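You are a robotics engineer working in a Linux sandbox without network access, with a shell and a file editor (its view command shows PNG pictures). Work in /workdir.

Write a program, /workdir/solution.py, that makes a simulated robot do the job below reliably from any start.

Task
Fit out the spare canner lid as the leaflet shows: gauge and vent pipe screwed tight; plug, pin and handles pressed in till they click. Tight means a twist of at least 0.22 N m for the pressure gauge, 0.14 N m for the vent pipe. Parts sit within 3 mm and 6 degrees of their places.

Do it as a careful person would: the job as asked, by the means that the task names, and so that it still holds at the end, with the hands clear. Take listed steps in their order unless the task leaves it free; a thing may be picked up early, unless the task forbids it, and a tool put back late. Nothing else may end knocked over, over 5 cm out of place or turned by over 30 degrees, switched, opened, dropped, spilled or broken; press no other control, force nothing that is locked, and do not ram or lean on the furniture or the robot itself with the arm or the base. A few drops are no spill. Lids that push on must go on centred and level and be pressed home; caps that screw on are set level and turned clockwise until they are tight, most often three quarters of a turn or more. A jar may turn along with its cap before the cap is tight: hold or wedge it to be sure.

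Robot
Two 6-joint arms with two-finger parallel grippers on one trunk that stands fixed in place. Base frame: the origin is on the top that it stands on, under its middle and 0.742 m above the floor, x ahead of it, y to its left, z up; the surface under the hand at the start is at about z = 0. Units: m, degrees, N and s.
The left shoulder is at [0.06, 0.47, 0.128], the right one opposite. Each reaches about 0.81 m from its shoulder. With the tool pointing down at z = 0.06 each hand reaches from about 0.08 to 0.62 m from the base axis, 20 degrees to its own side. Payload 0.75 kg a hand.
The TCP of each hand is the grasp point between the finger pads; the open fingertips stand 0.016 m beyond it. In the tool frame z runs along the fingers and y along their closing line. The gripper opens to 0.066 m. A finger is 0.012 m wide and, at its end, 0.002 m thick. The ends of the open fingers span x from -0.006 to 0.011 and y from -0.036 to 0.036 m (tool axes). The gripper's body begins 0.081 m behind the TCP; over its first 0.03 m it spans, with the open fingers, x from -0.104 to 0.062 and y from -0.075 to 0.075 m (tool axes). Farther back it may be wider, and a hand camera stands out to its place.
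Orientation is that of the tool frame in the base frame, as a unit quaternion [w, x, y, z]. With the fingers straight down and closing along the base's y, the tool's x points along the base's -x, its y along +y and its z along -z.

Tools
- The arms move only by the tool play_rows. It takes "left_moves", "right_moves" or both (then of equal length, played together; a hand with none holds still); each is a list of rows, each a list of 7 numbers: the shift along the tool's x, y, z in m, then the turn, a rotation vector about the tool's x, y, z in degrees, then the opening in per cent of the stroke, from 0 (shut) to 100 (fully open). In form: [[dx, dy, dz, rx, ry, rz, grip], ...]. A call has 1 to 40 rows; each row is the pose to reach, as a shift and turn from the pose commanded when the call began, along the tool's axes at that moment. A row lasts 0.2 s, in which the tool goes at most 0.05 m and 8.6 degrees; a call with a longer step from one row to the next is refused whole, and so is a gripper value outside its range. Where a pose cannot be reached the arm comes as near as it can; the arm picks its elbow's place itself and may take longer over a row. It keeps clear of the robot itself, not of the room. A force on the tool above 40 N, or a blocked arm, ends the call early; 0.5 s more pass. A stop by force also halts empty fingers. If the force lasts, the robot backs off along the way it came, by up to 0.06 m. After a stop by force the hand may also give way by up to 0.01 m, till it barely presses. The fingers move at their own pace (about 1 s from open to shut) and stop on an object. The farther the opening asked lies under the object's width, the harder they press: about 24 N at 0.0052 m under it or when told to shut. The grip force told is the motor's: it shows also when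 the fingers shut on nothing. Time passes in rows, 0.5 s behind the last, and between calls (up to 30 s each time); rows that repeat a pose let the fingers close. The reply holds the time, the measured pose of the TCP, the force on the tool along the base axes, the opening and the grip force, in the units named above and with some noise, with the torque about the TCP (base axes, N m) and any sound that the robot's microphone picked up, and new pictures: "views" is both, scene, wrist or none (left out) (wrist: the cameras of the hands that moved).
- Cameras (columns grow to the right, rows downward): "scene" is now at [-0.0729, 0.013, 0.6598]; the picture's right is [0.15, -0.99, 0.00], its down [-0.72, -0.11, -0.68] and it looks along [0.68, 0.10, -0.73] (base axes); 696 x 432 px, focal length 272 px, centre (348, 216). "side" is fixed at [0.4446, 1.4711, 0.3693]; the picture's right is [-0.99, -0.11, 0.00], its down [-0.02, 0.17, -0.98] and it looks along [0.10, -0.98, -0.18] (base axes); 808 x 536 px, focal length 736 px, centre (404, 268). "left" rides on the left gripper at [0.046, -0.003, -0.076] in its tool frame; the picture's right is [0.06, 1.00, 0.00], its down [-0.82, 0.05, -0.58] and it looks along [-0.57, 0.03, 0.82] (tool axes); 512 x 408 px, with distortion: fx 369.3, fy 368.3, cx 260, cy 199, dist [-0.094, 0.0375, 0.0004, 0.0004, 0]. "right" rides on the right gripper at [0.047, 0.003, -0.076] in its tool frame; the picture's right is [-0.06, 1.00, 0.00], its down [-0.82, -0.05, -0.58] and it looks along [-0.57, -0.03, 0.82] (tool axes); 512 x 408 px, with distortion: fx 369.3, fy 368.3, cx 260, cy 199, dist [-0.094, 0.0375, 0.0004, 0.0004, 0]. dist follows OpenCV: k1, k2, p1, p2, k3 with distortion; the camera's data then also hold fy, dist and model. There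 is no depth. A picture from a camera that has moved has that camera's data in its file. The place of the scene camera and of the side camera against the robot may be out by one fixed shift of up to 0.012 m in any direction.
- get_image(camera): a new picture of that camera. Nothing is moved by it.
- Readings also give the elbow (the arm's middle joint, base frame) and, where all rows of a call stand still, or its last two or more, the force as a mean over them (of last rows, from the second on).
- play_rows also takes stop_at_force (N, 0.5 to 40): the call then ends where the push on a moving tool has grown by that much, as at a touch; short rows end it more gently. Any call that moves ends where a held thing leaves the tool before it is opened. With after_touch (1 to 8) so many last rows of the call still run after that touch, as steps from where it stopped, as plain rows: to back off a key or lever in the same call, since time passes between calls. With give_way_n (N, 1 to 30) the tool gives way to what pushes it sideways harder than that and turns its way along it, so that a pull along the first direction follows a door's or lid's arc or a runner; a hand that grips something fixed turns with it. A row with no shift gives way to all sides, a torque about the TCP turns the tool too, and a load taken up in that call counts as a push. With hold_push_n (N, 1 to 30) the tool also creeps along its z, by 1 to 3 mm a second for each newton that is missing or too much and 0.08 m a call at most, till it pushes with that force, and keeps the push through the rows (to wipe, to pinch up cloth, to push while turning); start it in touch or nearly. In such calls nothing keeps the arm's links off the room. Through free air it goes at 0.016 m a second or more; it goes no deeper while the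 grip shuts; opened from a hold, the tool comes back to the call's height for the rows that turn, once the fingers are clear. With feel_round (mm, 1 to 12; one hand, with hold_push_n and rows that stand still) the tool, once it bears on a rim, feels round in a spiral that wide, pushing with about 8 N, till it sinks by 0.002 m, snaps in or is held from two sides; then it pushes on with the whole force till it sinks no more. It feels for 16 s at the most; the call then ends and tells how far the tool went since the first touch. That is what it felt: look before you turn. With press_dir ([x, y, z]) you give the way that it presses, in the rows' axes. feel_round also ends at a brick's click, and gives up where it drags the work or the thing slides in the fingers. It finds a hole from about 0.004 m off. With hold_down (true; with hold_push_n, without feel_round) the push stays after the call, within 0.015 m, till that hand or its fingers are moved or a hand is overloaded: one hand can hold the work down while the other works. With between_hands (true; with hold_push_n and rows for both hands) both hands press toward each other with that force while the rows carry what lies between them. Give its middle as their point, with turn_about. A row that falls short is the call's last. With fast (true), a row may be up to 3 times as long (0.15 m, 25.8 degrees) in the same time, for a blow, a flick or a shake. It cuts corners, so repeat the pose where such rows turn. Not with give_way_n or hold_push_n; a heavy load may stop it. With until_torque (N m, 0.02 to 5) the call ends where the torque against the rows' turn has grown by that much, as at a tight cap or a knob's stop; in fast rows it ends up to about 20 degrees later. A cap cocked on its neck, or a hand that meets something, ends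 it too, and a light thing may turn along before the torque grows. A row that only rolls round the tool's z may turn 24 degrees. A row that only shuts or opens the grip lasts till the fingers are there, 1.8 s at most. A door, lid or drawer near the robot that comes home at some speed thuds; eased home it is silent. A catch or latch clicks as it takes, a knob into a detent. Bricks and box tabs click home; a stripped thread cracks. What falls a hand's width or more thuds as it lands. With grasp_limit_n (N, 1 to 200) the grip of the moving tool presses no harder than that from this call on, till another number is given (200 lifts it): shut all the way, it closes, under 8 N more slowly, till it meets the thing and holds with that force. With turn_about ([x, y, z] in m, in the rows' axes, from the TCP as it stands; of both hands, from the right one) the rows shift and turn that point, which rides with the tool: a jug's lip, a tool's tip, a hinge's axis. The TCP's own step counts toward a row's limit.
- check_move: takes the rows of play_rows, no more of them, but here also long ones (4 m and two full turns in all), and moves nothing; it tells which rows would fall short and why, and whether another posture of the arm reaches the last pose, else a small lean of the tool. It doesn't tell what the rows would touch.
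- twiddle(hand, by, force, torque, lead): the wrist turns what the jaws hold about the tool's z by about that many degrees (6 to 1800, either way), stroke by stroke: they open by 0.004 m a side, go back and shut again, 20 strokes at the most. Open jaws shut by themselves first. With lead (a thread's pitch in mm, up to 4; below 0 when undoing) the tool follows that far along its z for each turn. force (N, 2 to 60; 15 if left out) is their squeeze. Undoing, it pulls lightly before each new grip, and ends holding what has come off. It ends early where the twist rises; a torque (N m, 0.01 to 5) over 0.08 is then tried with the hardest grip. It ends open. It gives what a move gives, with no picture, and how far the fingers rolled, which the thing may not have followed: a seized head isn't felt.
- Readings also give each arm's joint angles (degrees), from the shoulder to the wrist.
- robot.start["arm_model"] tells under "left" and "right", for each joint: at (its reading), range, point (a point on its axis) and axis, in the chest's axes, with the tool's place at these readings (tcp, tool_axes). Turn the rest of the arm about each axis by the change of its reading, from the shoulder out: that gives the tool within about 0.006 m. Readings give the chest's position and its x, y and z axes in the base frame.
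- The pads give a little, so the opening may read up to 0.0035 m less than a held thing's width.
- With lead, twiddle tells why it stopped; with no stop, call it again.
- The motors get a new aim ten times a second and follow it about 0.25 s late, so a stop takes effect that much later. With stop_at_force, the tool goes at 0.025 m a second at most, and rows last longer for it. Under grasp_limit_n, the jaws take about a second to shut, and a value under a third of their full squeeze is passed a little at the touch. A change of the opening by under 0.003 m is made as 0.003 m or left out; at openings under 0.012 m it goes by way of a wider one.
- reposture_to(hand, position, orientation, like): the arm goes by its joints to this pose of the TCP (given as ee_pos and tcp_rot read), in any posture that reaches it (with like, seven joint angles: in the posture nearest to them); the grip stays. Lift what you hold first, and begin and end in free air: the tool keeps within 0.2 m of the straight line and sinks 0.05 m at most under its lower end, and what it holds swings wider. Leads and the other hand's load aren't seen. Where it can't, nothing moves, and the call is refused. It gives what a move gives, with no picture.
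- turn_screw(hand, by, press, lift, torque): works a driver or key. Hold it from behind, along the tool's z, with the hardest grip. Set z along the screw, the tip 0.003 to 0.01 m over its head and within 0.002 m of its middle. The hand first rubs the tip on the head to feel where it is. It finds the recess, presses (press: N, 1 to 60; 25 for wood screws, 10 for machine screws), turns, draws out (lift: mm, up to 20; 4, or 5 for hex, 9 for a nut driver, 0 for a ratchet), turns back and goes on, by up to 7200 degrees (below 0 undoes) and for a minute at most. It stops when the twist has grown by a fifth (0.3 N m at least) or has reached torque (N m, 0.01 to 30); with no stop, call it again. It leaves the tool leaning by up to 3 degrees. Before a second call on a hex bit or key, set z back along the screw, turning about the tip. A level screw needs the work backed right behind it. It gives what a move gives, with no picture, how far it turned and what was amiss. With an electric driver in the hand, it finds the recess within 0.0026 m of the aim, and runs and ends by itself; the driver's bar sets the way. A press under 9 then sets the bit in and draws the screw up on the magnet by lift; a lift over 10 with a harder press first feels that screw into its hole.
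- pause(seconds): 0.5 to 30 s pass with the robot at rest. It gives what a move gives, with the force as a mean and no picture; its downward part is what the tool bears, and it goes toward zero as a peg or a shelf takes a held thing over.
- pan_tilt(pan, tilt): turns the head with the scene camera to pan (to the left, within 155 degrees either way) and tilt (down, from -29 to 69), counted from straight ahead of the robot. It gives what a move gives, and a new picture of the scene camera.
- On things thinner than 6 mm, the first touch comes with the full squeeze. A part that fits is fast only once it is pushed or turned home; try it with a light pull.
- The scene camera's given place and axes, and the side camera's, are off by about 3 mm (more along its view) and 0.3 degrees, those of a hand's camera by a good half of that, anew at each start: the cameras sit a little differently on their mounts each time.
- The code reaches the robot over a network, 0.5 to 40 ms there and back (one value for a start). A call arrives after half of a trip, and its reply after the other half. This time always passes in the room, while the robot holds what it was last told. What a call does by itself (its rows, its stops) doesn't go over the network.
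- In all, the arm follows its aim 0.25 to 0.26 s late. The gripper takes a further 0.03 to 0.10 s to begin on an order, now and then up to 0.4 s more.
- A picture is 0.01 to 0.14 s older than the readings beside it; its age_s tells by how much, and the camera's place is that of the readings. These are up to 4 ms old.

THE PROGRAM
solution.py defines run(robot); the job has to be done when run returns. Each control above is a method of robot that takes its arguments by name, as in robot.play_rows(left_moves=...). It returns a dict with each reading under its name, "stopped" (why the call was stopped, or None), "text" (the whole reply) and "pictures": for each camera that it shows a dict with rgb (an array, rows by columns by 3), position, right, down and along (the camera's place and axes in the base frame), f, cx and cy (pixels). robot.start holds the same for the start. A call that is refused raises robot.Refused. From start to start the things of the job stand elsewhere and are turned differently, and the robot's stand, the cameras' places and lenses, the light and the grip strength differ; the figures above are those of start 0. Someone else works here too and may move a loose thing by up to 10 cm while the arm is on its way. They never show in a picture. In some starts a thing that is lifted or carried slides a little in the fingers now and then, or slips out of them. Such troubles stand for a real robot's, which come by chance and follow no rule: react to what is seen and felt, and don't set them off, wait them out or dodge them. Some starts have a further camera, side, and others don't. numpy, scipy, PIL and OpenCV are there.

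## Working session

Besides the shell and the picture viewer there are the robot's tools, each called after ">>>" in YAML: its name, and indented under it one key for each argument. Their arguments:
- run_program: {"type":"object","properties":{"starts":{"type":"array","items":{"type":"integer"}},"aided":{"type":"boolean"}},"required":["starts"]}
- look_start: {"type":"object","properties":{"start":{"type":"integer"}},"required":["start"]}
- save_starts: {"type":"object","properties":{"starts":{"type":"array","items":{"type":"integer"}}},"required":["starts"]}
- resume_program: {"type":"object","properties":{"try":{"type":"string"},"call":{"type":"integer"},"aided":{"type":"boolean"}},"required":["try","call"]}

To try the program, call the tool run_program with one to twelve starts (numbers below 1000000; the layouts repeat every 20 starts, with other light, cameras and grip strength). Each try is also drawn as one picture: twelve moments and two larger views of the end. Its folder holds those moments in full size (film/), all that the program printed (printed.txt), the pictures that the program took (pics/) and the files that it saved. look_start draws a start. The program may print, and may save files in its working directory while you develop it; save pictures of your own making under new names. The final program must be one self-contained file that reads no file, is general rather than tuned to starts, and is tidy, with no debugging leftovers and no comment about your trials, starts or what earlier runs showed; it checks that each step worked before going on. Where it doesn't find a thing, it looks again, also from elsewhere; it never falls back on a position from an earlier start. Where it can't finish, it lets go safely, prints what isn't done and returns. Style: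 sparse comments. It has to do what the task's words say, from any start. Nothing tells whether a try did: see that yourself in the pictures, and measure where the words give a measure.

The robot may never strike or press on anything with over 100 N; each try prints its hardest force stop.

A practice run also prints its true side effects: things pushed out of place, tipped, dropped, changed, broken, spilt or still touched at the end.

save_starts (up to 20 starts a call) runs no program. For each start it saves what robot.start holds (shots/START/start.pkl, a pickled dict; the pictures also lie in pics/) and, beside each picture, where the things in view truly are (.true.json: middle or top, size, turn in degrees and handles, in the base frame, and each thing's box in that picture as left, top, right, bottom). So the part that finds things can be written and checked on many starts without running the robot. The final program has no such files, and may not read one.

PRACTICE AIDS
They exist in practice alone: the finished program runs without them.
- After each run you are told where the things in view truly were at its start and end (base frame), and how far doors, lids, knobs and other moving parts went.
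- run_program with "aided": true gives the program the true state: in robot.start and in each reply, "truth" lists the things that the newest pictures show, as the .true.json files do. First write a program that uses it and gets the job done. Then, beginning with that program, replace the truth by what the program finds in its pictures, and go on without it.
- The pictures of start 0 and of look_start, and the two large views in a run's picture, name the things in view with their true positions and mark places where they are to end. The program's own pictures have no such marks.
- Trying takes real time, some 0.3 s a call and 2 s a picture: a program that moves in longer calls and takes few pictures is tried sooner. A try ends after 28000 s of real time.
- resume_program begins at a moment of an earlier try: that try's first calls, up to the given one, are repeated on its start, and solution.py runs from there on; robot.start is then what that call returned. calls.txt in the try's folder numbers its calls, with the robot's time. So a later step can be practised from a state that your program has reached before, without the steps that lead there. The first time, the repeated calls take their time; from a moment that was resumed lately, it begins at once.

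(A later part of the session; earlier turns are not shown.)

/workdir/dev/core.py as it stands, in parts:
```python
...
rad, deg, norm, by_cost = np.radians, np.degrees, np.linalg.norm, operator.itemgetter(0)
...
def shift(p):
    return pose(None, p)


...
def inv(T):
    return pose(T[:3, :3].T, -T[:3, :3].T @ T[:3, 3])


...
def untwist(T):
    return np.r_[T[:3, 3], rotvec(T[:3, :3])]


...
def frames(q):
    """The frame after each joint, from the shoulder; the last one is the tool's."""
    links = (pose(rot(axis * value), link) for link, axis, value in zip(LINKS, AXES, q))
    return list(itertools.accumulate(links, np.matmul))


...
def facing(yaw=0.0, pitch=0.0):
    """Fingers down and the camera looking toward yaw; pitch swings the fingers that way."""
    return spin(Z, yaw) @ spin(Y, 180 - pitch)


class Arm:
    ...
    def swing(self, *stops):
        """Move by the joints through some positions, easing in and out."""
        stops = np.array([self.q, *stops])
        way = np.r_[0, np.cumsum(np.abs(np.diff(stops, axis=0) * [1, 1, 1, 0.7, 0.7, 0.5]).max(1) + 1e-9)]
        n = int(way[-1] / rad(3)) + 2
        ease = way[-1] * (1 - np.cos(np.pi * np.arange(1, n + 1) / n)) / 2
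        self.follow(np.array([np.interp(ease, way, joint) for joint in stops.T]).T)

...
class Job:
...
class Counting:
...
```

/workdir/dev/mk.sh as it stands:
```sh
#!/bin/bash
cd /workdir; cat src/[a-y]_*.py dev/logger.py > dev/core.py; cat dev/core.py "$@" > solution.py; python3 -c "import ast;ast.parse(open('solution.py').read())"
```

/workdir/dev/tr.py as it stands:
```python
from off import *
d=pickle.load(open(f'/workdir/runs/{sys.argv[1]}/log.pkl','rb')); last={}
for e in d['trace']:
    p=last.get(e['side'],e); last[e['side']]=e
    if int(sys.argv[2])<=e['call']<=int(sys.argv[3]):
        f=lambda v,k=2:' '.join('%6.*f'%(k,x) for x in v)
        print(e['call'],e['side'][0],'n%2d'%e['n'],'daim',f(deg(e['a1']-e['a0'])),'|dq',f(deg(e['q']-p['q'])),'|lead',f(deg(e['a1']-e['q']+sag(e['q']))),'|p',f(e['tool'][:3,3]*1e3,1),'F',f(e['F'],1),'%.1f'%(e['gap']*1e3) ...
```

>>> run_program:
  starts: [41,42,46,49]
  aided: true

```text
start 41: the program crashed; ended at 884 s after 401 calls; force stops 0; side effects: cn ring1 is still touched; picture: runs/033_start41/film.png
truly, at the start (base frame, m): gauge washer middle [0.345, -0.315, 0.022], turned -90.0 degrees; regulator weight middle [0.303, 0.379, 0.025], turned 18.0 degrees; weight ring middle [0.27, 0.23, 0.024], turned -90.0 degrees; weight ring middle [0.27, 0.315, 0.024], turned -90.0 degrees; pressure gauge middle [0.428, -0.237, 0.02], turned 81.0 degrees; vent pipe middle [0.086, 0.245, 0.015], turned -151.0 degrees; safety plug middle [0.277, -0.356, 0.022], turned 57.0 degrees; lock pin middle [0.441, -0.128, 0.008], turned 53.0 degrees; lid handle middle [0.181, 0.266, 0.023], turned -131.0 degrees; lid handle middle [0.109, -0.342, 0.023], turned -130.0 degrees; spare canner lid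 middle [0.245, -0.005, 0.042], turned -90.0 degrees; canner board middle [0.255, -0.005, 0.016], turned -90.0 degrees; canner leaflet middle [0.536, 0.225, 0.133], turned -89.0 degrees
truly, at the end (base frame, m): gauge washer middle [0.245, -0.006, 0.058], turned -63.0 degrees; regulator weight middle [0.246, 0.065, 0.098], turned 19.0 degrees; weight ring middle [0.246, 0.065, 0.145], turned -149.0 degrees; weight ring middle [0.27, 0.315, 0.024], turned -90.0 degrees; pressure gauge middle [0.245, -0.006, 0.099], turned -112.0 degrees; vent pipe middle [0.245, 0.066, 0.075], turned -8.0 degrees; safety plug middle [0.277, -0.356, 0.022], turned 57.0 degrees; lock pin middle [0.441, -0.128, 0.008], turned 53.0 degrees; lid handle middle [0.181, 0.266, 0.023], turned -131.0 degrees; lid handle middle [0.109, -0.342, 0.023], turned -130.0 degrees; spare canner lid middle [0.245, -0.006, 0.042], turned -90.0 degrees; canner board middle [0.255, -0.005, 0.016], turned -90.0 degrees; canner leaflet middle [0.536, 0.225, 0.133], turned -89.0 degrees
-0.0 -0.3 -0.0] 24.90 true-est (0.49 -0.59 -2.13) tilt 2/0.4 yaw 19.0
348|1014 aside 0.66 137 (-0.38 -0.18 -0.05)
357|1025   settled [0.3 0.3 25.9 0.0 0.1 0.3]
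366|1034   settled [0.4 -1.0 23.4 -0.2 -0.2 0.1]
367|1035   to 20.38 [-1.7 -0.7 23.1 -0.1 0.4 0.1]
368|1037   to 17.25 [-1.2 -1.1 20.7 -0.2 0.5 0.2]
369|1040   to 14.12 [-0.1 -0.8 15.8 -0.1 0.2 0.1]
370|1043   to 11.00 [-0.2 -0.9 13.4 -0.1 0.2 0.1]
371|1045   to 7.88 [-0.1 -0.8 10.2 -0.1 0.2 0.1]
372|1048   to 4.75 [-0.0 -0.9 6.6 -0.1 0.2 0.1]
373|1050   to 1.62 [0.2 -0.8 3.4 -0.2 0.1 -0.0]
374|1053   to -1.50 [0.1 -0.9 2.6 -0.1 0.2 -0.0]
384|1072 lid 0.67 454 [-0.1 -1.1 0.0 -0.0 -0.0 -0.4]
384|1073 examine weight 3 (0.72) (0.76 70.77 99.53) true-est (0.24 -0.77 -1.53) tilt 0/0.2 yaw 19.0
384|1073 off [0.4 0.0 1.2 0.2 -0.2 87.0] 0.24
384|1073 MARK before 4
390|1093 examine ring 3 (0.79) (24.95 235.35 25.05) true-est (0.05 -0.35 -1.05) tilt 0/0.2 yaw -90.0
390|1095 plan ring 0.44 (0, 0, 9, 0) direct
393|1104 pre 0.74 306 0.77 [-0.0 -0.1 0.0 -0.3 -1.2 0.0] [-0.2 -0.1 -0.1 -0.1 -0.3 0.0]
396|1107 at [0.3 -0.2 0.7 0.2 0.5 -0.3]
397|1110 grip [0.4 -0.1 0.8 0.2 0.5 -0.3] 42.60 45.00 33.10
399|1114 held 0.70 378 [0.0 0.1 -0.3 0.0 0.1 0.0] 42.60 true-est (0.25 -0.65 -1.84) tilt 0/0.4 yaw -91.0
401|1121 held 0.67 378 [0.0 0.1 -0.1 -0.0 -0.2 0.0] 42.60 true-est (-0.18 -1.03 -0.38) tilt 1/0.3 yaw -149.0
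401|1121 aside 0.66 413 (-0.12 0.27 -0.14)
Traceback (most recent call last):
  File "solution.py", line 1585, in run
    try: job.run(); [job.park(a) for a in job.arms.values()]; say('ALL DONE')
         ~~~~~~~^^
  File "solution.py", line 1521, in run
    self.fit_out(part)
    ~~~~~~~~~~~~^^^^^^
  File "solution.py", line 1506, in fit_out
    self.put(part, places, places is seats)
    ~~~~~~~~^^^^^^^^^^^^^^^^^^^^^^^^^^^^^^^
  File "solution.py", line 1381, in put
    if self.lower(part, target, gate) < (3 if on_lid else 6) * MM:
       ~~~~~~~~~~^^^^^^^^^^^^^^^^^^^^
  File "solution.py", line 1352, in lower
    for h, within in [(entry + 4 * MM, 0.8)] + [(gate + 4 * MM, 0.6)] * (0 < gate < entry) + [(gate + 1.5 * MM, 0.45)] * (gate > 0):
                                               ~~~~~~~~~~~~~~~~~~~~~~~^~~~~~~~~~~~~~~~~~~~
TypeError: can't multiply sequence by non-int of type 'numpy.bool'

start 42: the program crashed; ended at 900 s after 382 calls; force stops 0; side effects: cn ring1 is still touched; picture: runs/033_start42/film.png
truly, at the start (base frame, m): gauge washer middle [0.345, -0.315, 0.022], turned -90.0 degrees; regulator weight middle [0.353, 0.298, 0.037], turned 14.0 degrees; weight ring middle [0.27, 0.23, 0.024], turned -90.0 degrees; weight ring middle [0.27, 0.315, 0.024], turned -90.0 degrees; pressure gauge middle [0.414, -0.383, 0.019], turned 54.0 degrees; vent pipe middle [0.381, 0.375, 0.014], turned 158.0 degrees; safety plug middle [0.367, -0.207, 0.022], turned -97.0 degrees; lock pin middle [0.452, -0.235, 0.008], turned 104.0 degrees; lid handle middle [0.103, 0.273, 0.023], turned 131.0 degrees; lid handle middle [0.154, -0.339, 0.023], turned -117.0 degrees; spare canner lid middle [0.245, -0.005, 0.042], turned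 -90.0 degrees; canner board middle [0.255, -0.005, 0.016], turned -90.0 degrees; canner leaflet middle [0.538, 0.199, 0.133], turned -90.0 degrees
truly, at the end (base frame, m): gauge washer middle [0.245, -0.005, 0.058], turned -47.0 degrees; regulator weight middle [0.245, 0.067, 0.098], turned -19.0 degrees; weight ring middle [0.246, 0.068, 0.144], turned -136.0 degrees; weight ring middle [0.27, 0.315, 0.024], turned -90.0 degrees; pressure gauge middle [0.245, -0.004, 0.099], turned -113.0 degrees; vent pipe middle [0.245, 0.068, 0.075], turned -1.0 degrees; safety plug middle [0.367, -0.207, 0.022], turned -97.0 degrees; lock pin middle [0.452, -0.235, 0.008], turned 104.0 degrees; lid handle middle [0.103, 0.273, 0.023], turned 131.0 degrees; lid handle middle [0.154, -0.339, 0.023], turned -117.0 degrees; spare canner lid middle [0.245, -0.004, 0.042], turned -90.0 degrees; canner board middle [0.255, -0.005, 0.016], turned -90.0 degrees; canner leaflet middle [0.538, 0.199, 0.133], turned -90.0 degrees
.1 -0.0 -0.4 0.0 0.0 0.0] 24.90 true-est (-0.07 -1.00 -2.03) tilt 2/0.3 yaw -19.0
343|1048 aside 0.59 162 (0.26 0.06 -0.20)
344|1050   settled [-0.4 -0.1 26.2 0.0 0.1 0.2]
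347|1053   settled [0.2 -0.2 22.7 -0.3 0.0 -0.3]
348|1055   to 20.38 [-1.3 1.0 22.3 0.0 0.3 0.2]
349|1057   to 17.25 [-0.5 0.0 18.3 0.2 0.2 0.5]
350|1059   to 14.12 [-0.2 0.0 15.2 0.2 0.2 0.5]
351|1061   to 11.00 [-0.6 -0.2 12.3 0.2 0.2 0.5]
352|1062   to 7.88 [-0.2 -0.0 8.9 0.1 0.1 0.6]
353|1064   to 4.75 [-0.4 -0.1 6.7 0.1 0.1 0.6]
354|1066   to 1.62 [-0.4 -0.0 2.7 0.1 0.1 0.4]
355|1068   to -1.50 [-0.5 -0.2 2.6 0.0 0.2 0.4]
366|1099 lid 0.67 440 [0.2 0.6 0.0 0.0 -0.0 -0.1]
366|1099 examine weight 3 (0.73) (0.35 72.30 99.30) true-est (-0.35 -0.30 -1.30) tilt 0/0.3 yaw -19.0
366|1099 off [-0.1 -0.2 1.0 0.4 -0.1 151.4] 0.27
366|1099 MARK before 4
372|1120 examine ring 3 (0.80) (24.55 235.29 24.44) true-est (0.45 -0.29 -0.44) tilt 0/0.5 yaw -90.0
372|1121 plan ring 0.46 (0, 0, 6, 0) direct
375|1131 pre 0.76 312 0.78 [0.3 0.0 0.2 0.6 -1.5 0.0] [0.1 -0.0 0.0 0.1 -0.4 0.0]
377|1134 at [-0.2 -0.0 0.5 -0.0 -0.0 0.1]
378|1137 grip [-0.2 0.3 0.9 0.1 0.2 -0.3] 44.00 45.00 28.10
380|1141 held 0.70 410 [-0.0 -0.0 0.3 -0.0 -0.1 0.0] 44.00 true-est (0.08 0.35 -0.92) tilt 0/1.0 yaw -90.0
382|1147 held 0.69 410 [0.0 -0.0 -0.1 -0.0 -0.2 0.0] 44.00 true-est (-0.45 -0.18 -0.97) tilt 1/0.6 yaw -136.0
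382|1148 aside 0.68 220 (-0.12 0.08 0.02)
Traceback (most recent call last):
  File "solution.py", line 1585, in run
    try: job.run(); [job.park(a) for a in job.arms.values()]; say('ALL DONE')
         ~~~~~~~^^
  File "solution.py", line 1521, in run
    self.fit_out(part)
    ~~~~~~~~~~~~^^^^^^
  File "solution.py", line 1506, in fit_out
    self.put(part, places, places is seats)
    ~~~~~~~~^^^^^^^^^^^^^^^^^^^^^^^^^^^^^^^
  File "solution.py", line 1381, in put
    if self.lower(part, target, gate) < (3 if on_lid else 6) * MM:
       ~~~~~~~~~~^^^^^^^^^^^^^^^^^^^^
  File "solution.py", line 1352, in lower
    for h, within in [(entry + 4 * MM, 0.8)] + [(gate + 4 * MM, 0.6)] * (0 < gate < entry) + [(gate + 1.5 * MM, 0.45)] * (gate > 0):
                                               ~~~~~~~~~~~~~~~~~~~~~~~^~~~~~~~~~~~~~~~~~~~
TypeError: can't multiply sequence by non-int of type 'numpy.bool'

start 46: the program ran to its end; ended at 462 s after 199 calls; force stops 0; side effects: none; picture: runs/033_start46/film.png
truly, at the start (base frame, m): gauge washer middle [0.445, -0.315, 0.022], turned -90.0 degrees; regulator weight middle [0.22, 0.348, 0.037], turned -127.0 degrees; weight ring middle [0.37, 0.23, 0.024], turned -90.0 degrees; weight ring middle [0.37, 0.315, 0.024], turned -90.0 degrees; pressure gauge middle [0.388, -0.386, 0.018], turned 48.0 degrees; vent pipe middle [0.24, 0.212, 0.026], turned -98.0 degrees; safety plug middle [0.503, -0.312, 0.022], turned -156.0 degrees; lock pin middle [0.397, -0.234, 0.02], turned 171.0 degrees; lid handle middle [0.255, 0.255, 0.023], turned -90.0 degrees; lid handle middle [0.289, -0.381, 0.02], turned 156.0 degrees; spare canner lid middle [0.345, -0.005, 0.042], turned -90.0 degrees; canner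 board middle [0.355, -0.005, 0.016], turned -90.0 degrees; canner leaflet middle [0.636, 0.199, 0.133], turned -91.0 degrees
truly, at the end (base frame, m): gauge washer middle [0.344, -0.007, 0.058], turned -110.0 degrees; regulator weight middle [0.22, 0.348, 0.037], turned -127.0 degrees; weight ring middle [0.37, 0.23, 0.024], turned -90.0 degrees; weight ring middle [0.37, 0.315, 0.024], turned -90.0 degrees; pressure gauge middle [0.345, -0.006, 0.103], turned -136.0 degrees; vent pipe middle [0.242, 0.207, 0.026], turned -72.0 degrees; safety plug middle [0.503, -0.312, 0.022], turned -156.0 degrees; lock pin middle [0.396, -0.235, 0.019], turned -115.0 degrees; lid handle middle [0.255, 0.255, 0.023], turned -90.0 degrees; lid handle middle [0.289, -0.381, 0.02], turned 156.0 degrees; spare canner lid middle [0.345, -0.006, 0.042], turned -90.0 degrees; canner board middle [0.355, -0.005, 0.016], turned -90.0 degrees; canner leaflet middle [0.636, 0.199, 0.133], turned -91.0 degrees
 -166.92
135|403 TROUBLE gauge no free way
142|415 lid 0.68 760 [-0.3 -1.8 -0.0 -0.0 -0.0 -0.1]
142|416 examine gauge 3 (0.69) (0.72 -1.18 101.46) true-est (-0.72 0.18 1.54) tilt 0/0.5 yaw -136.0
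142|416 off [1.3 0.9 2.1 0.6 0.3 -135.7] 0.55
142|416 window -168 168 -166.91
142|416 TROUBLE gauge no free way
149|429 lid 0.67 787 [-0.3 -1.9 -0.0 -0.0 0.0 -0.1]
149|429 examine gauge 3 (0.73) (0.15 -1.01 102.02) true-est (-0.15 0.01 0.98) tilt 0/0.4 yaw -136.0
149|429 off [0.2 0.7 2.7 -0.5 -0.1 -135.3] 0.38
149|430 window -168 168 -167.25
149|430 TROUBLE gauge no free way
156|443 lid 0.67 777 [-0.2 -1.8 -0.0 -0.0 -0.0 -0.0]
156|443 examine gauge 3 (0.72) (0.07 -0.77 101.72) true-est (-0.07 -0.23 1.28) tilt 0/0.4 yaw -136.0
156|443 off [-0.0 0.8 2.4 -0.5 -0.1 -135.3] 0.42
156|443 window -168 168 -167.25
156|443 TROUBLE gauge no free way
163|455 lid 0.67 785 [-0.2 -1.8 -0.0 -0.0 -0.0 -0.0]
163|456 examine gauge 3 (0.73) (0.06 -0.86 102.13) true-est (-0.06 -0.14 0.87) tilt 0/0.3 yaw -136.0
163|456 off [0.1 0.7 2.8 -0.3 -0.2 -135.3] 0.30
163|456 window -168 168 -167.29
163|456 TROUBLE gauge no free way
170|468 lid 0.67 787 [-0.2 -1.7 -0.0 -0.0 -0.0 -0.1]
170|468 examine gauge 3 (0.74) (0.09 -0.79 101.92) true-est (-0.09 -0.21 1.08) tilt 0/0.5 yaw -136.0
170|468 off [0.1 0.7 2.6 -0.5 -0.2 -135.3] 0.45
170|468 window -168 168 -167.27
170|468 TROUBLE gauge no free way
177|481 lid 0.68 789 [0.1 -1.8 -0.0 -0.0 -0.0 -0.0]
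177|482 examine gauge 3 (0.75) (0.35 -0.93 101.94) true-est (-0.35 -0.07 1.06) tilt 0/0.4 yaw -136.0
177|482 off [0.2 0.6 2.6 -0.3 -0.3 -135.3] 0.36
177|482 window -168 168 -167.32
177|482 TROUBLE gauge no free way
184|495 lid 0.68 795 [-0.1 -1.9 -0.1 -0.0 0.0 -0.1]
184|495 examine gauge 3 (0.72) (0.18 -0.94 101.97) true-est (-0.18 -0.06 1.03) tilt 0/0.5 yaw -136.0
184|495 off [-0.0 0.8 2.7 -0.6 0.1 -135.2] 0.45
184|495 window -168 168 -167.32
184|495 TROUBLE gauge no free way
191|508 lid 0.68 784 [-0.2 -1.8 -0.1 -0.0 0.0 -0.1]
191|508 examine gauge 3 (0.74) (0.05 -0.90 101.99) true-est (-0.05 -0.10 1.01) tilt 0/0.3 yaw -136.0
191|508 off [0.1 0.7 2.7 -0.3 -0.1 -135.3] 0.29
191|508 window -168 168 -167.32
191|508 TROUBLE gauge no free way
198|520 lid 0.68 783 [-0.2 -1.9 -0.1 -0.0 0.0 -0.1]
198|521 examine gauge 3 (0.75) (0.12 -0.98 102.03) true-est (-0.12 -0.02 0.97) tilt 0/0.5 yaw -136.0
198|521 off [0.1 0.6 2.8 -0.5 -0.3 -135.3] 0.47
198|521 window -168 168 -167.30
198|521 TROUBLE gauge no free way
199|522 GAVE UP could not fit the gauge: no free way

start 49: the program ran to its end; ended at 1072 s after 448 calls; force stops 0; side effects: none; picture: runs/033_start49/film.png
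truly, at the start (base frame, m): gauge washer middle [0.345, -0.315, 0.022], turned -90.0 degrees; regulator weight middle [0.192, 0.376, 0.031], turned 173.0 degrees; weight ring middle [0.27, 0.23, 0.024], turned -90.0 degrees; weight ring middle [0.27, 0.315, 0.024], turned -90.0 degrees; pressure gauge middle [0.357, -0.361, 0.023], turned -118.0 degrees; vent pipe middle [0.328, 0.343, 0.026], turned -160.0 degrees; safety plug middle [0.254, -0.272, 0.022], turned -38.0 degrees; lock pin middle [0.399, -0.224, 0.02], turned 92.0 degrees; lid handle middle [0.178, 0.254, 0.023], turned 46.0 degrees; lid handle middle [0.1, -0.251, 0.023], turned 57.0 degrees; spare canner lid middle [0.245, -0.005, 0.042], turned -90.0 degrees; canner board middle [0.255, -0.005, 0.016], turned -90.0 degrees; canner leaflet middle [0.525, 0.215, 0.133], turned -90.0 degrees
truly, at the end (base frame, m): gauge washer middle [0.245, -0.004, 0.058], turned -123.0 degrees; regulator weight middle [0.192, 0.377, 0.031], turned 172.0 degrees; weight ring middle [0.27, 0.23, 0.024], turned -90.0 degrees; weight ring middle [0.27, 0.315, 0.024], turned -90.0 degrees; pressure gauge middle [0.245, -0.004, 0.099], turned -111.0 degrees; vent pipe middle [0.245, 0.068, 0.075], turned -22.0 degrees; safety plug middle [0.254, -0.272, 0.022], turned -38.0 degrees; lock pin middle [0.399, -0.224, 0.02], turned 92.0 degrees; lid handle middle [0.178, 0.254, 0.023], turned 46.0 degrees; lid handle middle [0.1, -0.251, 0.023], turned 57.0 degrees; spare canner lid middle [0.245, -0.004, 0.042], turned -90.0 degrees; canner board middle [0.255, -0.005, 0.016], turned -90.0 degrees; canner leaflet middle [0.525, 0.215, 0.133], turned -90.0 degrees
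 step 30.91 0.50
320|976   stroke 1085.42 (-0.71 -0.39 17.91) 0.50 24.60
322|979 MARK before 3
329|997 examine weight 3 (0.69) (-53.83 381.61 32.03) true-est (0.83 0.39 -1.03) tilt 20/20.6 yaw 172.0
329|997 plan weight 0.12 (0, 0, 9, 0) direct
332|1006 pre 0.71 298 0.71 [-0.2 -0.0 1.0 0.0 -0.7 -0.0] [-0.4 0.0 0.6 -0.1 -0.2 -0.0]
333|1007 TROUBLE weight the arm fell short
343|1030 examine weight 3 (0.71) (-53.74 381.82 31.69) true-est (0.74 0.18 -0.69) tilt 20/20.3 yaw 172.0
343|1030 plan weight 0.11 (0, 0, 9, 0) direct
344|1034 TROUBLE weight no free way
353|1056 examine weight 3 (0.69) (-53.67 381.50 32.15) true-est (0.67 0.50 -1.15) tilt 20/20.5 yaw 172.0
353|1057 plan weight 0.12 (0, 0, 9, 0) direct
354|1061 TROUBLE weight no free way
364|1086 examine weight 3 (0.71) (-53.76 381.57 31.95) true-est (0.76 0.43 -0.95) tilt 20/20.5 yaw 172.0
364|1086 plan weight 0.12 (0, 0, 9, 0) direct
365|1090 TROUBLE weight no free way
374|1114 examine weight 3 (0.71) (-53.63 381.95 31.56) true-est (0.63 0.05 -0.56) tilt 20/20.3 yaw 172.0
374|1115 plan weight 0.11 (0, 0, 9, 0) direct
376|1120 TROUBLE weight the arm fell short
385|1140 examine weight 3 (0.71) (-53.65 381.75 31.47) true-est (0.65 0.25 -0.47) tilt 20/20.3 yaw 172.0
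385|1141 plan weight 0.12 (0, 0, 9, 0) direct
386|1144 TROUBLE weight no free way
395|1166 examine weight 3 (0.69) (-53.66 381.54 32.12) true-est (0.66 0.46 -1.12) tilt 20/20.5 yaw 172.0
395|1167 plan weight 0.12 (0, 0, 9, 0) direct
396|1170 TROUBLE weight no free way
405|1194 examine weight 3 (0.70) (-53.85 381.47 32.07) true-est (0.85 0.53 -1.07) tilt 20/20.5 yaw 172.0
405|1195 plan weight 0.12 (0, 0, 9, 0) direct
406|1198 TROUBLE weight no free way
415|1222 examine weight 3 (0.71) (-53.81 381.67 31.60) true-est (0.81 0.33 -0.60) tilt 20/20.4 yaw 172.0
415|1223 plan weight 0.12 (0, 0, 9, 0) direct
417|1228 TROUBLE weight the arm fell short
426|1251 examine weight 3 (0.71) (-53.83 381.85 31.66) true-est (0.83 0.15 -0.66) tilt 20/20.2 yaw 172.0
426|1251 plan weight 0.11 (0, 0, 9, 0) direct
427|1256 TROUBLE weight no free way
436|1278 examine weight 3 (0.70) (-53.71 381.53 32.01) true-est (0.71 0.47 -1.01) tilt 20/20.5 yaw 172.0
436|1279 plan weight 0.12 (0, 0, 9, 0) direct
437|1283 TROUBLE weight no free way
446|1306 examine weight 3 (0.70) (-53.79 381.63 32.03) true-est (0.79 0.37 -1.03) tilt 20/20.5 yaw 172.0
446|1307 plan weight 0.12 (0, 0, 9, 0) direct
447|1310 TROUBLE weight no free way
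448|1312 GAVE UP could not fit the weight: no free way
```

```bash
cd /workdir && cut -c1-200 runs/033_start41/printed.txt | grep -v "^Trace\|^  File" | head -230
```

```text
28|86 MARK before 0
38|108 sight washer (0.78) (100.01 -309.90 23.07)
38|110 sight plug (0.82) (31.18 -349.07 20.51)
38|113 sight pin (0.67) (198.65 -120.91 3.87)
38|123 sight handle (0.73) (-135.45 -338.42 19.05)
38|129 sight gauge (0.75) (184.73 -232.17 16.94)
44|157 examine washer 3 (0.85) (100.02 -309.98 23.25) true-est (-0.02 -0.02 -1.25) tilt 0/0.1 yaw -90.0
44|162 plan washer 0.56 (1, 0, 4, 0) direct
47|172 pre 0.82 140 0.86 [-0.5 0.1 0.3 -0.0 0.4 0.0] [-0.3 0.0 0.2 -0.0 0.3 0.0]
55|178 at [-0.4 0.5 -0.2 -0.3 -0.3 0.5]
56|180 grip [-0.4 0.7 -0.3 -0.3 -0.4 0.1] 25.20 27.00 33.00
58|185 held 0.82 167 [0.2 -0.1 -0.4 -0.0 -1.3 0.0] 25.20 true-est (0.54 -0.24 -1.37) tilt 0/1.0 yaw -90.0
60|193 held 0.75 167 [0.0 -0.1 -0.2 -0.0 -1.0 -0.0] 25.20 true-est (-0.47 0.29 -0.27) tilt 1/1.0 yaw -64.0
60|193 aside 0.51 91 (-0.05 -0.14 0.11)
64|199   settled [-0.2 -0.2 15.4 -0.3 0.3 0.1]
70|207   settled [0.2 -0.1 13.8 0.0 -0.2 -0.1]
71|208   to 10.58 [-0.2 -0.2 12.1 -0.1 0.1 0.1]
72|210   to 7.56 [-0.2 -0.1 7.4 -0.1 0.2 0.1]
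73|212   to 4.54 [0.1 0.2 5.4 0.0 0.0 0.1]
74|213   to 1.52 [-0.4 -0.2 1.8 -0.1 0.2 0.0]
75|215   to -1.50 [0.5 0.4 -0.0 -0.0 0.0 0.0]
86|239 lid 0.55 703 [0.2 0.1 0.0 -0.0 0.0 0.2]
86|239 examine washer 3 (0.78) (-0.50 0.25 58.94) true-est (-0.50 -0.25 -0.94) tilt 0/0.5 yaw -62.0
86|239 off [-0.7 0.2 0.5 -0.3 -0.4 -70.8] 0.46
86|239 MARK before 1
92|256 examine gauge 3 (0.77) (182.83 -232.13 20.80) true-est (0.17 0.13 -0.80) tilt 105/104.7 yaw 81.0
92|257 plan gauge 3.30 (0, 75, 9, 180) direct
94|265 pre 0.58 153 0.73 [-0.2 0.4 -0.1 0.2 -0.5 -2.8] [-0.0 0.4 0.0 -0.1 -0.0 -0.2]
103|272 at [0.4 0.4 -0.0 -0.1 -0.1 -0.1]
104|274 grip [-0.1 0.9 -0.4 -0.3 -0.4 -0.2] 54.00 56.00 33.30
106|277 held 0.60 216 [0.4 -0.2 -0.6 0.2 3.6 0.0] 54.00 true-est (-0.81 -0.52 -1.39) tilt 105/108.4 yaw 82.0
108|288 held 0.67 247 [0.4 -0.4 0.2 0.2 2.1 -0.0] 54.00 true-est (0.12 -0.65 -2.21) tilt 3/2.7 yaw -105.0
108|288 aside 0.00 0 (0.00 0.00 0.00)
110|291   settled [0.1 -0.3 9.8 -0.2 -0.0 -0.2]
119|307   settled [-0.1 0.3 9.4 -0.4 0.3 -0.3]
120|309   to 4.90 [-0.0 0.4 9.2 0.1 0.0 -0.1]
122|324   STOPPED stopped in row 3 (right hand): it sank and bears again, or is held from two sides; the commanded pose is now the measured one
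123|326   felt [0.6 -0.9 1.7 0.7 0.2 -0.0]
131|346 lid 0.68 704 [0.0 -1.6 0.0 -0.0 -0.0 -0.2]
131|347 examine gauge 3 (0.69) (-0.24 -0.81 102.79) true-est (0.24 -0.19 0.21) tilt 0/0.3 yaw -105.0
131|347 off [-0.3 0.6 3.4 -0.3 -0.1 -104.4] 0.28
131|347 window -168 168 -8.84
136|369   stroke 176.26 (0.71 1.96 57.65) 0.11 21.30
144|397   stroke 356.53 (0.07 0.34 60.39) 0.14 21.30
153|425   stroke 536.26 (0.08 0.35 60.58) 0.11 21.30
160|454   stroke 716.52 (0.16 0.34 59.67) 0.12 21.30
168|481   stroke 896.09 (-0.06 0.73 59.63) 0.13 21.30
176|510   stroke 1076.30 (0.05 0.11 63.24) 0.18 21.30
184|527   STOPPED stopped in row 3 (right hand): the torque grew by the amount asked; the commanded pose is now the measured one
185|529     step -2.55 0.18
186|532     step -1.14 0.52
187|534     step 0.50 0.77
187|534   stroke 1089.67 (0.28 1.42 61.53) 0.77 21.30
189|537 MARK before 2
201|576 sight ring (0.83) (24.84 235.39 24.79)
201|578 sight ring (0.80) (24.66 320.32 24.39)
201|592 sight weight (0.78 0.40) (58.04 384.48 26.91)
201|600 sight handle (0.86) (-64.03 271.33 22.43)
201|607 sight vent pipe (0.73 0.64) (-161.22 253.78 15.32)
207|639 examine vent pipe 3 (0.79) (-160.95 253.37 14.85) true-est (-0.05 -0.37 0.15) tilt 84/83.7 yaw 133.0
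207|642 plan vent pipe 2.73 (0, -54, 9, 0) direct
211|657 pre 0.78 238 0.80 [0.2 -0.3 -0.1 -0.2 0.2 -0.0] [0.2 -0.1 -0.1 -0.2 0.1 -0.0]
218|664 at [-0.1 0.5 0.0 -0.1 0.3 -0.2]
219|667 grip [-0.0 0.1 0.3 0.1 0.2 -0.1] 24.60 27.00 33.00
221|673 held 0.67 234 [0.0 0.1 -0.8 -0.2 -1.1 -0.0] 24.60 true-est (0.74 0.35 -0.32) tilt 84/84.6 yaw 132.0
224|690 held 0.65 234 [0.3 0.0 1.2 -0.0 -1.7 -0.0] 24.60 true-est (1.23 0.10 -1.19) tilt 1/1.6 yaw -8.0
224|690 aside 0.67 273 (0.03 0.43 0.41)
225|693   settled [-0.3 -0.5 10.4 -0.1 -0.3 0.5]
227|696   settled [0.2 -0.2 8.1 -0.3 -0.1 -0.1]
228|698   to 4.63 [0.1 -0.2 3.6 0.0 0.2 -0.0]
229|701   to 1.57 [-0.3 0.2 1.3 -0.1 0.2 0.1]
230|704   to -1.50 [-0.1 0.4 0.2 -0.2 0.2 -0.1]
240|724 lid 0.67 477 [-0.0 -0.8 0.0 -0.0 -0.0 -0.1]
240|725 examine vent pipe 3 (0.72) (0.33 70.97 78.67) true-est (-0.33 0.03 0.33) tilt 0/0.6 yaw -8.0
240|725 off [0.1 -0.0 3.3 0.6 -0.4 118.5] 0.59
240|725 window -24 56 -24
249|744   stroke 79.91 (-0.15 -0.39 19.89) 0.06 25.50
255|760   stroke 159.05 (0.25 0.04 19.28) 0.13 25.80
260|775   stroke 238.77 (0.92 0.61 18.60) 0.07 24.00
266|792   stroke 317.77 (-0.15 -0.38 19.49) 0.07 24.00
271|807   stroke 397.15 (0.32 0.51 20.00) 0.11 24.30
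280|824   stroke 476.08 (1.11 1.63 19.39) 0.12 25.20
285|837   stroke 555.26 (0.30 0.34 19.06) 0.15 25.80
289|851   stroke 634.58 (0.99 0.56 18.95) 0.09 24.30
295|867   stroke 713.52 (0.89 1.27 18.93) 0.08 24.30
300|883   stroke 792.50 (-0.07 -0.42 19.03) 0.10 25.50
305|897   stroke 872.03 (0.31 0.39 19.22) 0.10 25.80
311|915   stroke 950.68 (0.44 0.12 18.79) 0.11 24.30
315|930   stroke 1030.12 (0.04 0.01 18.90) 0.13 24.60
319|949   STOPPED stopped in row 13 (left hand): the torque grew by the amount asked; the commanded pose is now the measured one
320|951     step 55.76 0.41
321|954     step 57.43 0.49
321|954   stroke 1111.18 (1.09 1.57 18.53) 0.49 24.30
323|958 MARK before 3
330|979 examine weight 3 (0.73) (58.20 384.68 27.14) true-est (-0.20 -0.68 -2.14) tilt 0/0.1 yaw 18.0
330|980 plan weight -0.15 (0, 0, 9, 0) direct
333|990 pre 0.73 288 0.75 [-0.2 -0.2 -0.1 0.1 0.5 -0.0] [-0.1 -0.1 -0.3 0.1 0.1 -0.0]
343|1000 at [0.8 0.4 0.7 -0.0 0.3 0.1]
344|1001 grip [0.7 0.6 0.5 -0.0 0.3 0.2] 24.90 26.00 33.20
346|1006 held 0.72 291 [-0.5 -0.0 1.0 -0.1 -1.8 0.0] 24.90 true-est (-0.45 -1.45 -2.83) tilt 0/2.1 yaw 18.0
348|1013 held 0.69 288 [-0.0 -0.1 0.2 -0.0 -0.3 -0.0] 24.90 true-est (0.49 -0.59 -2.13) tilt 2/0.4 yaw 19.0
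348|1014 aside 0.66 137 (-0.38 -0.18 -0.05)
357|1025   settled [0.3 0.3 25.9 0.0 0.1 0.3]
366|1034   settled [0.4 -1.0 23.4 -0.2 -0.2 0.1]
367|1035   to 20.38 [-1.7 -0.7 23.1 -0.1 0.4 0.1]
368|1037   to 17.25 [-1.2 -1.1 20.7 -0.2 0.5 0.2]
369|1040   to 14.12 [-0.1 -0.8 15.8 -0.1 0.2 0.1]
370|1043   to 11.00 [-0.2 -0.9 13.4 -0.1 0.2 0.1]
371|1045   to 7.88 [-0.1 -0.8 10.2 -0.1 0.2 0.1]
372|1048   to 4.75 [-0.0 -0.9 6.6 -0.1 0.2 0.1]
373|1050   to 1.62 [0.2 -0.8 3.4 -0.2 0.1 -0.0]
374|1053   to -1.50 [0.1 -0.9 2.6 -0.1 0.2 -0.0]
384|1072 lid 0.67 454 [-0.1 -1.1 0.0 -0.0 -0.0 -0.4]
384|1073 examine weight 3 (0.72) (0.76 70.77 99.53) true-est (0.24 -0.77 -1.53) tilt 0/0.2 yaw 19.0
384|1073 off [0.4 0.0 1.2 0.2 -0.2 87.0] 0.24
384|1073 MARK before 4
390|1093 examine ring 3 (0.79) (24.95 235.35 25.05) true-est (0.05 -0.35 -1.05) tilt 0/0.2 yaw -90.0
390|1095 plan ring 0.44 (0, 0, 9, 0) direct
393|1104 pre 0.74 306 0.77 [-0.0 -0.1 0.0 -0.3 -1.2 0.0] [-0.2 -0.1 -0.1 -0.1 -0.3 0.0]
396|1107 at [0.3 -0.2 0.7 0.2 0.5 -0.3]
397|1110 grip [0.4 -0.1 0.8 0.2 0.5 -0.3] 42.60 45.00 33.10
399|1114 held 0.70 378 [0.0 0.1 -0.3 0.0 0.1 0.0] 42.60 true-est (0.25 -0.65 -1.84) tilt 0/0.4 yaw -91.0
401|1121 held 0.67 378 [0.0 0.1 -0.1 -0.0 -0.2 0.0] 42.60 true-est (-0.18 -1.03 -0.38) tilt 1/0.3 yaw -149.0
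401|1121 aside 0.66 413 (-0.12 0.27 -0.14)
    try: job.run(); [job.park(a) for a in job.arms.values()]; say('ALL DONE')
         ~~~~~~~^^
    self.fit_out(part)
    ~~~~~~~~~~~~^^^^^^
    self.put(part, places, places is seats)
    ~~~~~~~~^^^^^^^^^^^^^^^^^^^^^^^^^^^^^^^
    if self.lower(part, target, gate) < (3 if on_lid else 6) * MM:
       ~~~~~~~~~~^^^^^^^^^^^^^^^^^^^^
    for h, within in [(entry + 4 * MM, 0.8)] + [(gate + 4 * MM, 0.6)] * (0 < gate < entry) + [(gate + 1.5 * MM, 0.45)] * (gate > 0):
                                               ~~~~~~~~~~~~~~~~~~~~~~~^~~~~~~~~~~~~~~~~~~~
TypeError: can't multiply sequence by non-int of type 'numpy.bool'
```

```bash
cd /workdir && sed -n 325,340p runs/033_start49/calls.txt | cut -c1-400; python3 dev/tr.py 033_start49 329 345; cut -c1-170 runs/033_start46/printed.txt | head -80
```

```text
325 739.7 s play_rows
326 744.5 s play_rows
327 745.2 s play_rows
328 749.2 s play_rows
329 749.9 s play_rows
330 754.2 s play_rows
331 759.4 s play_rows
332 760.1 s play_rows
333 761.1 s play_rows
334 762.2 s play_rows
335 764.3 s play_rows
336 767.8 s play_rows
337 769.1 s play_rows
338 769.8 s play_rows
339 778.4 s play_rows
340 779.1 s play_rows
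329 l n 1 daim   0.00   0.00   0.00   0.00   0.00   0.00 |dq  -0.01  -0.05   0.01  -0.00  -0.05   0.01 |lead  -0.64   0.24  -0.66   0.58  -0.12   0.07 |p    8.1  385.6  101.4 F   -2.9    1.5   -1.2 65.5 views
330 l n 2 daim   0.00   0.00   0.00   0.00   0.00   0.00 |dq  -0.18   0.05  -0.14   0.11   0.21   0.09 |lead  -0.45   0.20  -0.52   0.46  -0.33  -0.02 |p    8.0  385.3  101.9 F   -1.9    1.5   -1.0 39.5 may_stop grasp_limit_n
331 l n16 daim  15.81 -25.34  26.81 -18.79 -16.02 -80.80 |dq  14.61 -25.33  26.48 -18.32 -16.31 -80.97 |lead   0.75  -0.19  -0.17   0.08   0.04   0.14 |p  -55.2  392.9   73.1 F    3.5   -1.6    0.7 39.5 
332 l n 1 daim   0.00   0.00   0.00   0.00   0.00   0.00 |dq   0.39  -0.06   0.04  -0.13   0.06   0.11 |lead   0.36  -0.13  -0.22   0.21  -0.02   0.03 |p  -55.0  393.4   73.2 F    1.8   -0.1    0.2 39.5 views
333 l n 5 daim  -4.40   7.88   3.21  -3.08  -9.97   2.52 |dq  -0.15  -0.05   0.44  -0.13  -0.77  -0.30 |lead  -3.89   7.80   2.59  -2.74  -9.22   2.84 |p  -55.0  393.2   71.3 F    0.4    0.9    2.2 39.5 
334 l n 3 daim   0.00   0.00   0.00   0.00   0.00   0.00 |dq   0.13   0.07   0.01  -0.10   0.05   0.19 |lead  -0.01   0.33  -0.55   0.44   0.03   0.13 |p  -55.1  393.2   71.2 F    0.3    0.8    1.5 39.5 may_stop
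335 l n 8 daim   6.40  -5.52  -5.85   2.13  11.89   1.58 |dq   6.00  -4.84  -5.21   1.96  12.02   1.31 |lead   0.39  -0.39  -1.16   0.62  -0.09   0.40 |p  -57.9  406.7  107.2 F    0.7   -1.4   -2.5 39.5 
336 l n13 daim -30.64   6.24  -7.92  27.33   1.25   6.93 |dq -29.72   5.79  -8.08  26.95   1.16   7.32 |lead  -0.53   0.15  -0.85   0.86   0.00   0.02 |p  -39.8  413.2  120.3 F   -2.3    1.8   -2.2 39.5 
337 l n 2 daim   0.00   0.00   0.00   0.00   0.00   0.00 |dq  -0.42   0.33  -0.23   0.16  -0.03  -0.11 |lead  -0.12  -0.17  -0.62   0.70   0.03   0.13 |p  -38.9  412.0  120.6 F    0.1    0.2   -0.5 65.5 may_stop grasp_limit_n
338 l n 1 daim   0.00   0.00   0.00   0.00   0.00   0.00 |dq   0.16  -0.05   0.02  -0.11  -0.07   0.14 |lead  -0.27  -0.13  -0.64   0.81   0.09  -0.01 |p  -38.8  412.0  120.6 F    0.0   -0.4   -0.8 65.5 views
340 l n37 daim -45.01   5.29   2.46   9.23  -0.30 -209.28 |dq -45.31   5.32   1.68   9.32  -0.41 -209.28 |lead   0.03  -0.02   0.12   0.60   0.16  -0.01 |p -100.7  339.4  103.2 F    0.0   -0.4    0.6 65.5 
341 l n 1 daim   0.00   0.00   0.00   0.00   0.00   0.00 |dq   0.06   0.01  -0.02  -0.05   0.00   0.09 |lead  -0.03  -0.03   0.14   0.65   0.16  -0.10 |p -100.7  339.4  103.2 F    0.4    0.9    1.1 65.5 views
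342 l n12 daim  29.99  19.41 -17.24 -10.68   4.75 -46.70 |dq  29.43  19.22 -16.43 -10.46   4.71 -46.47 |lead   0.53   0.44  -0.69   0.49   0.16  -0.33 |p  -22.0  329.0  105.5 F   -1.8    2.2   -1.5 65.5 
343 l n 1 daim   0.00   0.00   0.00   0.00   0.00   0.00 |dq   0.09  -0.02  -0.01  -0.08  -0.01   0.09 |lead   0.44   0.46  -0.68   0.57   0.16  -0.42 |p  -21.9  329.0  105.6 F   -2.7    2.4   -0.4 65.5 views
344 l n 2 daim   0.00   0.00   0.00   0.00   0.00   0.00 |dq   0.08   0.27  -0.20   0.04   0.18  -0.06 |lead   0.37   0.20  -0.48   0.53  -0.02  -0.35 |p  -21.3  329.0  105.5 F   -3.1    2.0   -0.2 39.5 may_stop grasp_limit_n
345 l n 3 daim  -0.26  -0.54   0.32  -0.26   0.18   0.48 |dq   0.13  -0.14   0.08  -0.23   0.11   0.12 |lead  -0.02  -0.20  -0.24   0.50   0.04   0.01 |p  -22.1  329.4  105.8 F   -0.2   -1.4   -1.9 39.5 may_stop
28|88 MARK before 0
40|112 sight washer (0.86) (99.83 -310.68 22.36)
40|115 sight plug (0.92) (159.26 -307.53 19.76)
40|116 sight pin (0.77) (51.35 -229.77 19.55)
40|127 sight handle (0.75) (-57.20 -376.95 19.46)
40|131 sight gauge (0.78) (43.06 -381.89 16.48)
46|155 examine washer 3 (0.89) (99.61 -310.58 22.94) true-est (0.39 0.58 -0.94) tilt 0/0.3 yaw -90.0
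46|160 plan washer 0.61 (1, 0, 4, 0) direct
49|169 pre 0.84 146 0.88 [-0.1 -0.2 0.5 -0.4 0.6 0.0] [-0.1 -0.2 0.3 -0.2 0.2 0.0]
53|173 at [0.0 -0.4 -0.4 0.1 -0.1 0.3]
54|175 grip [-0.7 -0.6 -0.1 0.2 -0.3 0.3] 25.70 27.00 31.20
56|181 held 0.86 181 [-0.9 -0.1 0.0 -0.0 -0.6 0.0] 25.70 true-est (0.40 1.14 -0.48) tilt 1/0.6 yaw -90.0
58|189 held 0.83 181 [0.0 -0.1 -0.2 -0.0 -0.4 0.0] 25.70 true-est (-0.22 -0.08 -0.19) tilt 0/0.8 yaw -108.0
58|189 aside 0.57 139 (0.27 -0.21 0.17)
63|196   settled [0.6 -0.3 15.7 0.0 0.1 -0.1]
72|208   settled [-0.5 1.2 16.8 0.2 -0.1 -0.1]
73|210   to 10.58 [-1.0 0.1 11.5 0.1 0.3 -0.1]
74|212   to 7.56 [-0.9 -0.0 8.7 0.4 0.4 -0.3]
75|213   to 4.54 [-0.3 -0.7 9.3 0.1 0.3 -0.3]
78|260   felt [0.8 -1.3 -2.3 1.4 0.6 -1.3]
87|277 lid 0.61 631 [-0.2 -0.9 0.0 -0.0 0.0 0.0]
87|277 examine washer 3 (0.77) (-1.03 -1.05 58.44) true-est (0.03 0.05 -0.44) tilt 0/0.1 yaw -110.0
87|277 off [-0.9 -0.2 0.0 -0.2 -0.0 -162.2] 0.13
87|277 MARK before 1
93|295 examine gauge 3 (0.78) (42.44 -381.05 18.05) true-est (1.56 0.05 -0.05) tilt 101/101.0 yaw 49.0
93|303 plan gauge 3.79 (0, -62, 4, 0) direct
96|318 pre 0.76 241 0.78 [-0.1 0.6 0.2 0.1 0.0 0.3] [0.1 0.2 0.2 -0.0 -0.0 0.3]
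104|333 at [1.1 1.3 -0.2 -0.1 -0.1 0.0]
105|335 grip [-0.9 -0.6 0.8 -0.1 -0.2 -0.2] 54.20 56.00 31.20
107|341 held 0.72 389 [0.6 0.3 2.6 -0.3 0.6 -0.5] 54.20 true-est (1.65 0.03 -0.64) tilt 101/101.2 yaw 49.0
110|354 held 0.80 389 [-0.1 0.3 -0.2 0.1 -0.1 -0.6] 54.20 true-est (-0.26 -0.61 0.43) tilt 1/0.1 yaw -136.0
110|354 aside 0.73 394 (0.03 -0.15 0.04)
115|361   settled [-0.3 -0.7 10.4 0.0 0.2 0.0]
116|363   settled [0.0 -0.3 8.9 -0.1 0.2 0.0]
117|365   to 4.90 [1.1 -0.2 5.8 -0.1 0.2 0.0]
118|368   to 1.70 [0.7 -0.1 0.0 -0.0 -0.3 -0.0]
119|371   to -1.50 [0.8 -0.3 0.1 -0.2 -0.3 -0.0]
128|390 lid 0.72 627 [-0.2 -2.2 -0.0 -0.0 -0.0 0.0]
128|390 examine gauge 3 (0.76) (0.24 -1.20 102.54) true-est (-0.24 0.20 0.46) tilt 0/0.2 yaw -136.0
128|390 off [0.5 0.9 3.2 0.1 -0.2 -135.7] 0.18
128|390 window -168 168 -166.98
128|390 TROUBLE gauge no free way
135|403 lid 0.67 643 [-0.2 -2.1 -0.0 -0.0 -0.0 -0.1]
135|403 examine gauge 3 (0.74) (0.37 -1.51 102.22) true-est (-0.37 0.51 0.78) tilt 0/0.2 yaw -136.0
135|403 off [0.7 0.7 2.9 0.2 0.1 -135.6] 0.16
135|403 window -168 168 -166.92
135|403 TROUBLE gauge no free way
142|415 lid 0.68 760 [-0.3 -1.8 -0.0 -0.0 -0.0 -0.1]
142|416 examine gauge 3 (0.69) (0.72 -1.18 101.46) true-est (-0.72 0.18 1.54) tilt 0/0.5 yaw -136.0
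142|416 off [1.3 0.9 2.1 0.6 0.3 -135.7] 0.55
142|416 window -168 168 -166.91
142|416 TROUBLE gauge no free way
149|429 lid 0.67 787 [-0.3 -1.9 -0.0 -0.0 0.0 -0.1]
149|429 examine gauge 3 (0.73) (0.15 -1.01 102.02) true-est (-0.15 0.01 0.98) tilt 0/0.4 yaw -136.0
149|429 off [0.2 0.7 2.7 -0.5 -0.1 -135.3] 0.38
149|430 window -168 168 -167.25
149|430 TROUBLE gauge no free way
156|443 lid 0.67 777 [-0.2 -1.8 -0.0 -0.0 -0.0 -0.0]
156|443 examine gauge 3 (0.72) (0.07 -0.77 101.72) true-est (-0.07 -0.23 1.28) tilt 0/0.4 yaw -136.0
156|443 off [-0.0 0.8 2.4 -0.5 -0.1 -135.3] 0.42
156|443 window -168 168 -167.25
156|443 TROUBLE gauge no free way
163|455 lid 0.67 785 [-0.2 -1.8 -0.0 -0.0 -0.0 -0.0]
163|456 examine gauge 3 (0.73) (0.06 -0.86 102.13) true-est (-0.06 -0.14 0.87) tilt 0/0.3 yaw -136.0
163|456 off [0.1 0.7 2.8 -0.3 -0.2 -135.3] 0.30
163|456 window -168 168 -167.29
163|456 TROUBLE gauge no free way
170|468 lid 0.67 787 [-0.2 -1.7 -0.0 -0.0 -0.0 -0.1]
170|468 examine gauge 3 (0.74) (0.09 -0.79 101.92) true-est (-0.09 -0.21 1.08) tilt 0/0.5 yaw -136.0
170|468 off [0.1 0.7 2.6 -0.5 -0.2 -135.3] 0.45
170|468 window -168 168 -167.27
170|468 TROUBLE gauge no free way
177|481 lid 0.68 789 [0.1 -1.8 -0.0 -0.0 -0.0 -0.0]
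177|482 examine gauge 3 (0.75) (0.35 -0.93 101.94) true-est (-0.35 -0.07 1.06) tilt 0/0.4 yaw -136.0
177|482 off [0.2 0.6 2.6 -0.3 -0.3 -135.3] 0.36
177|482 window -168 168 -167.32
177|482 TROUBLE gauge no free way
184|495 lid 0.68 795 [-0.1 -1.9 -0.1 -0.0 0.0 -0.1]
184|495 examine gauge 3 (0.72) (0.18 -0.94 101.97) true-est (-0.18 -0.06 1.03) tilt 0/0.5 yaw -136.0
184|495 off [-0.0 0.8 2.7 -0.6 0.1 -135.2] 0.45
```

```bash
cd /workdir && cat > dev/cm1.py <<'EOF'
def run(robot):
    robot=Counting(robot); job=Job(robot); a=job.arms['left']
    a.swing(a.parking)
    back=inv(frames(a.aim)[-1])
    for yaw in (0,90,180,270):
        rows=[]
        for r in np.arange(0.26,0.09,-0.02):
            T=shift(np.array([r*np.cos(-0.6),r*np.sin(-0.6),0.04-0.128]))@facing(yaw-35)
            s=untwist(back@T); rows.append([*s[:3],*deg(s[3:]),100])
        r=robot.check_move(left_moves=np.array(rows).tolist()); print(yaw,{k:v for k,v in r.items() if k!='pictures'})
EOF
dev/mk.sh dev/cm1.py
```

```text
(no output)
```

>>> run_program:
  starts: [49]

```text
start 49: the program ran to its end; ended at 6 s after 5 calls; force stops 0; side effects: none; picture: runs/034_start49/film.png
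truly, at the start (base frame, m): gauge washer middle [0.345, -0.315, 0.022], turned -90.0 degrees; regulator weight middle [0.192, 0.376, 0.031], turned 173.0 degrees; weight ring middle [0.27, 0.23, 0.024], turned -90.0 degrees; weight ring middle [0.27, 0.315, 0.024], turned -90.0 degrees; pressure gauge middle [0.357, -0.361, 0.023], turned -118.0 degrees; vent pipe middle [0.328, 0.343, 0.026], turned -160.0 degrees; safety plug middle [0.254, -0.272, 0.022], turned -38.0 degrees; lock pin middle [0.399, -0.224, 0.02], turned 92.0 degrees; lid handle middle [0.178, 0.254, 0.023], turned 46.0 degrees; lid handle middle [0.1, -0.251, 0.023], turned 57.0 degrees; spare canner lid middle [0.245, -0.005, 0.042], turned -90.0 degrees; canner board middle [0.255, -0.005, 0.016], turned -90.0 degrees; canner leaflet middle [0.525, 0.215, 0.133], turned -90.0 degrees
truly, at the end (base frame, m): gauge washer middle [0.345, -0.315, 0.022], turned -90.0 degrees; regulator weight middle [0.192, 0.376, 0.031], turned 173.0 degrees; weight ring middle [0.27, 0.23, 0.024], turned -90.0 degrees; weight ring middle [0.27, 0.315, 0.024], turned -90.0 degrees; pressure gauge middle [0.357, -0.361, 0.023], turned -118.0 degrees; vent pipe middle [0.328, 0.343, 0.026], turned -160.0 degrees; safety plug middle [0.254, -0.272, 0.022], turned -38.0 degrees; lock pin middle [0.399, -0.224, 0.02], turned 92.0 degrees; lid handle middle [0.178, 0.254, 0.023], turned 46.0 degrees; lid handle middle [0.1, -0.251, 0.023], turned 57.0 degrees; spare canner lid middle [0.245, -0.005, 0.042], turned -90.0 degrees; canner board middle [0.255, -0.005, 0.016], turned -90.0 degrees; canner leaflet middle [0.525, 0.215, 0.133], turned -90.0 degrees
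0 {'stopped': None, 'text': "left hand would fall short: row 8, 9 (row 8: the arm would meet the robot's body; short by 0.01 m and 0.0 degrees; no clear posture reaches the last pose from here)", 'left hand would fall short': "row 8, 9 (row 8: the arm would meet the robot's body; short by 0.01 m and 0.0 degrees; no clear posture reaches the last pose from here)"}
90 {'stopped': None, 'text': "left hand would fall short: row 6, 7, 8, 9 (row 6: the arm would meet the robot's body; short by 0.015 m and 0.0 degrees; no clear posture reaches the last pose from here)", 'left hand would fall short': "row 6, 7, 8, 9 (row 6: the arm would meet the robot's body; short by 0.015 m and 0.0 degrees; no clear posture reaches the last pose from here)"}
180 {'stopped': None, 'text': 'left hand would fall short: row 1, 2, 3, 4, 5, 6, 7, 8, 9 (row 1: joint 6 at its end (1 is at the shoulder); short by 0.006 m and 3.0 degrees; no clear posture reaches the last pose from here)', 'left hand would fall short': 'row 1, 2, 3, 4, 5, 6, 7, 8, 9 (row 1: joint 6 at its end (1 is at the shoulder); short by 0.006 m and 3.0 degrees; no clear posture reaches the last pose from here)'}
270 {'stopped': None, 'text': "left hand would fall short: row 6, 7, 8, 9 (row 6: the arm would meet the robot's body; short by 0.015 m and 0.0 degrees; no clear posture reaches the last pose from here)", 'left hand would fall short': "row 6, 7, 8, 9 (row 6: the arm would meet the robot's body; short by 0.015 m and 0.0 degrees; no clear posture reaches the last pose from here)"}
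```

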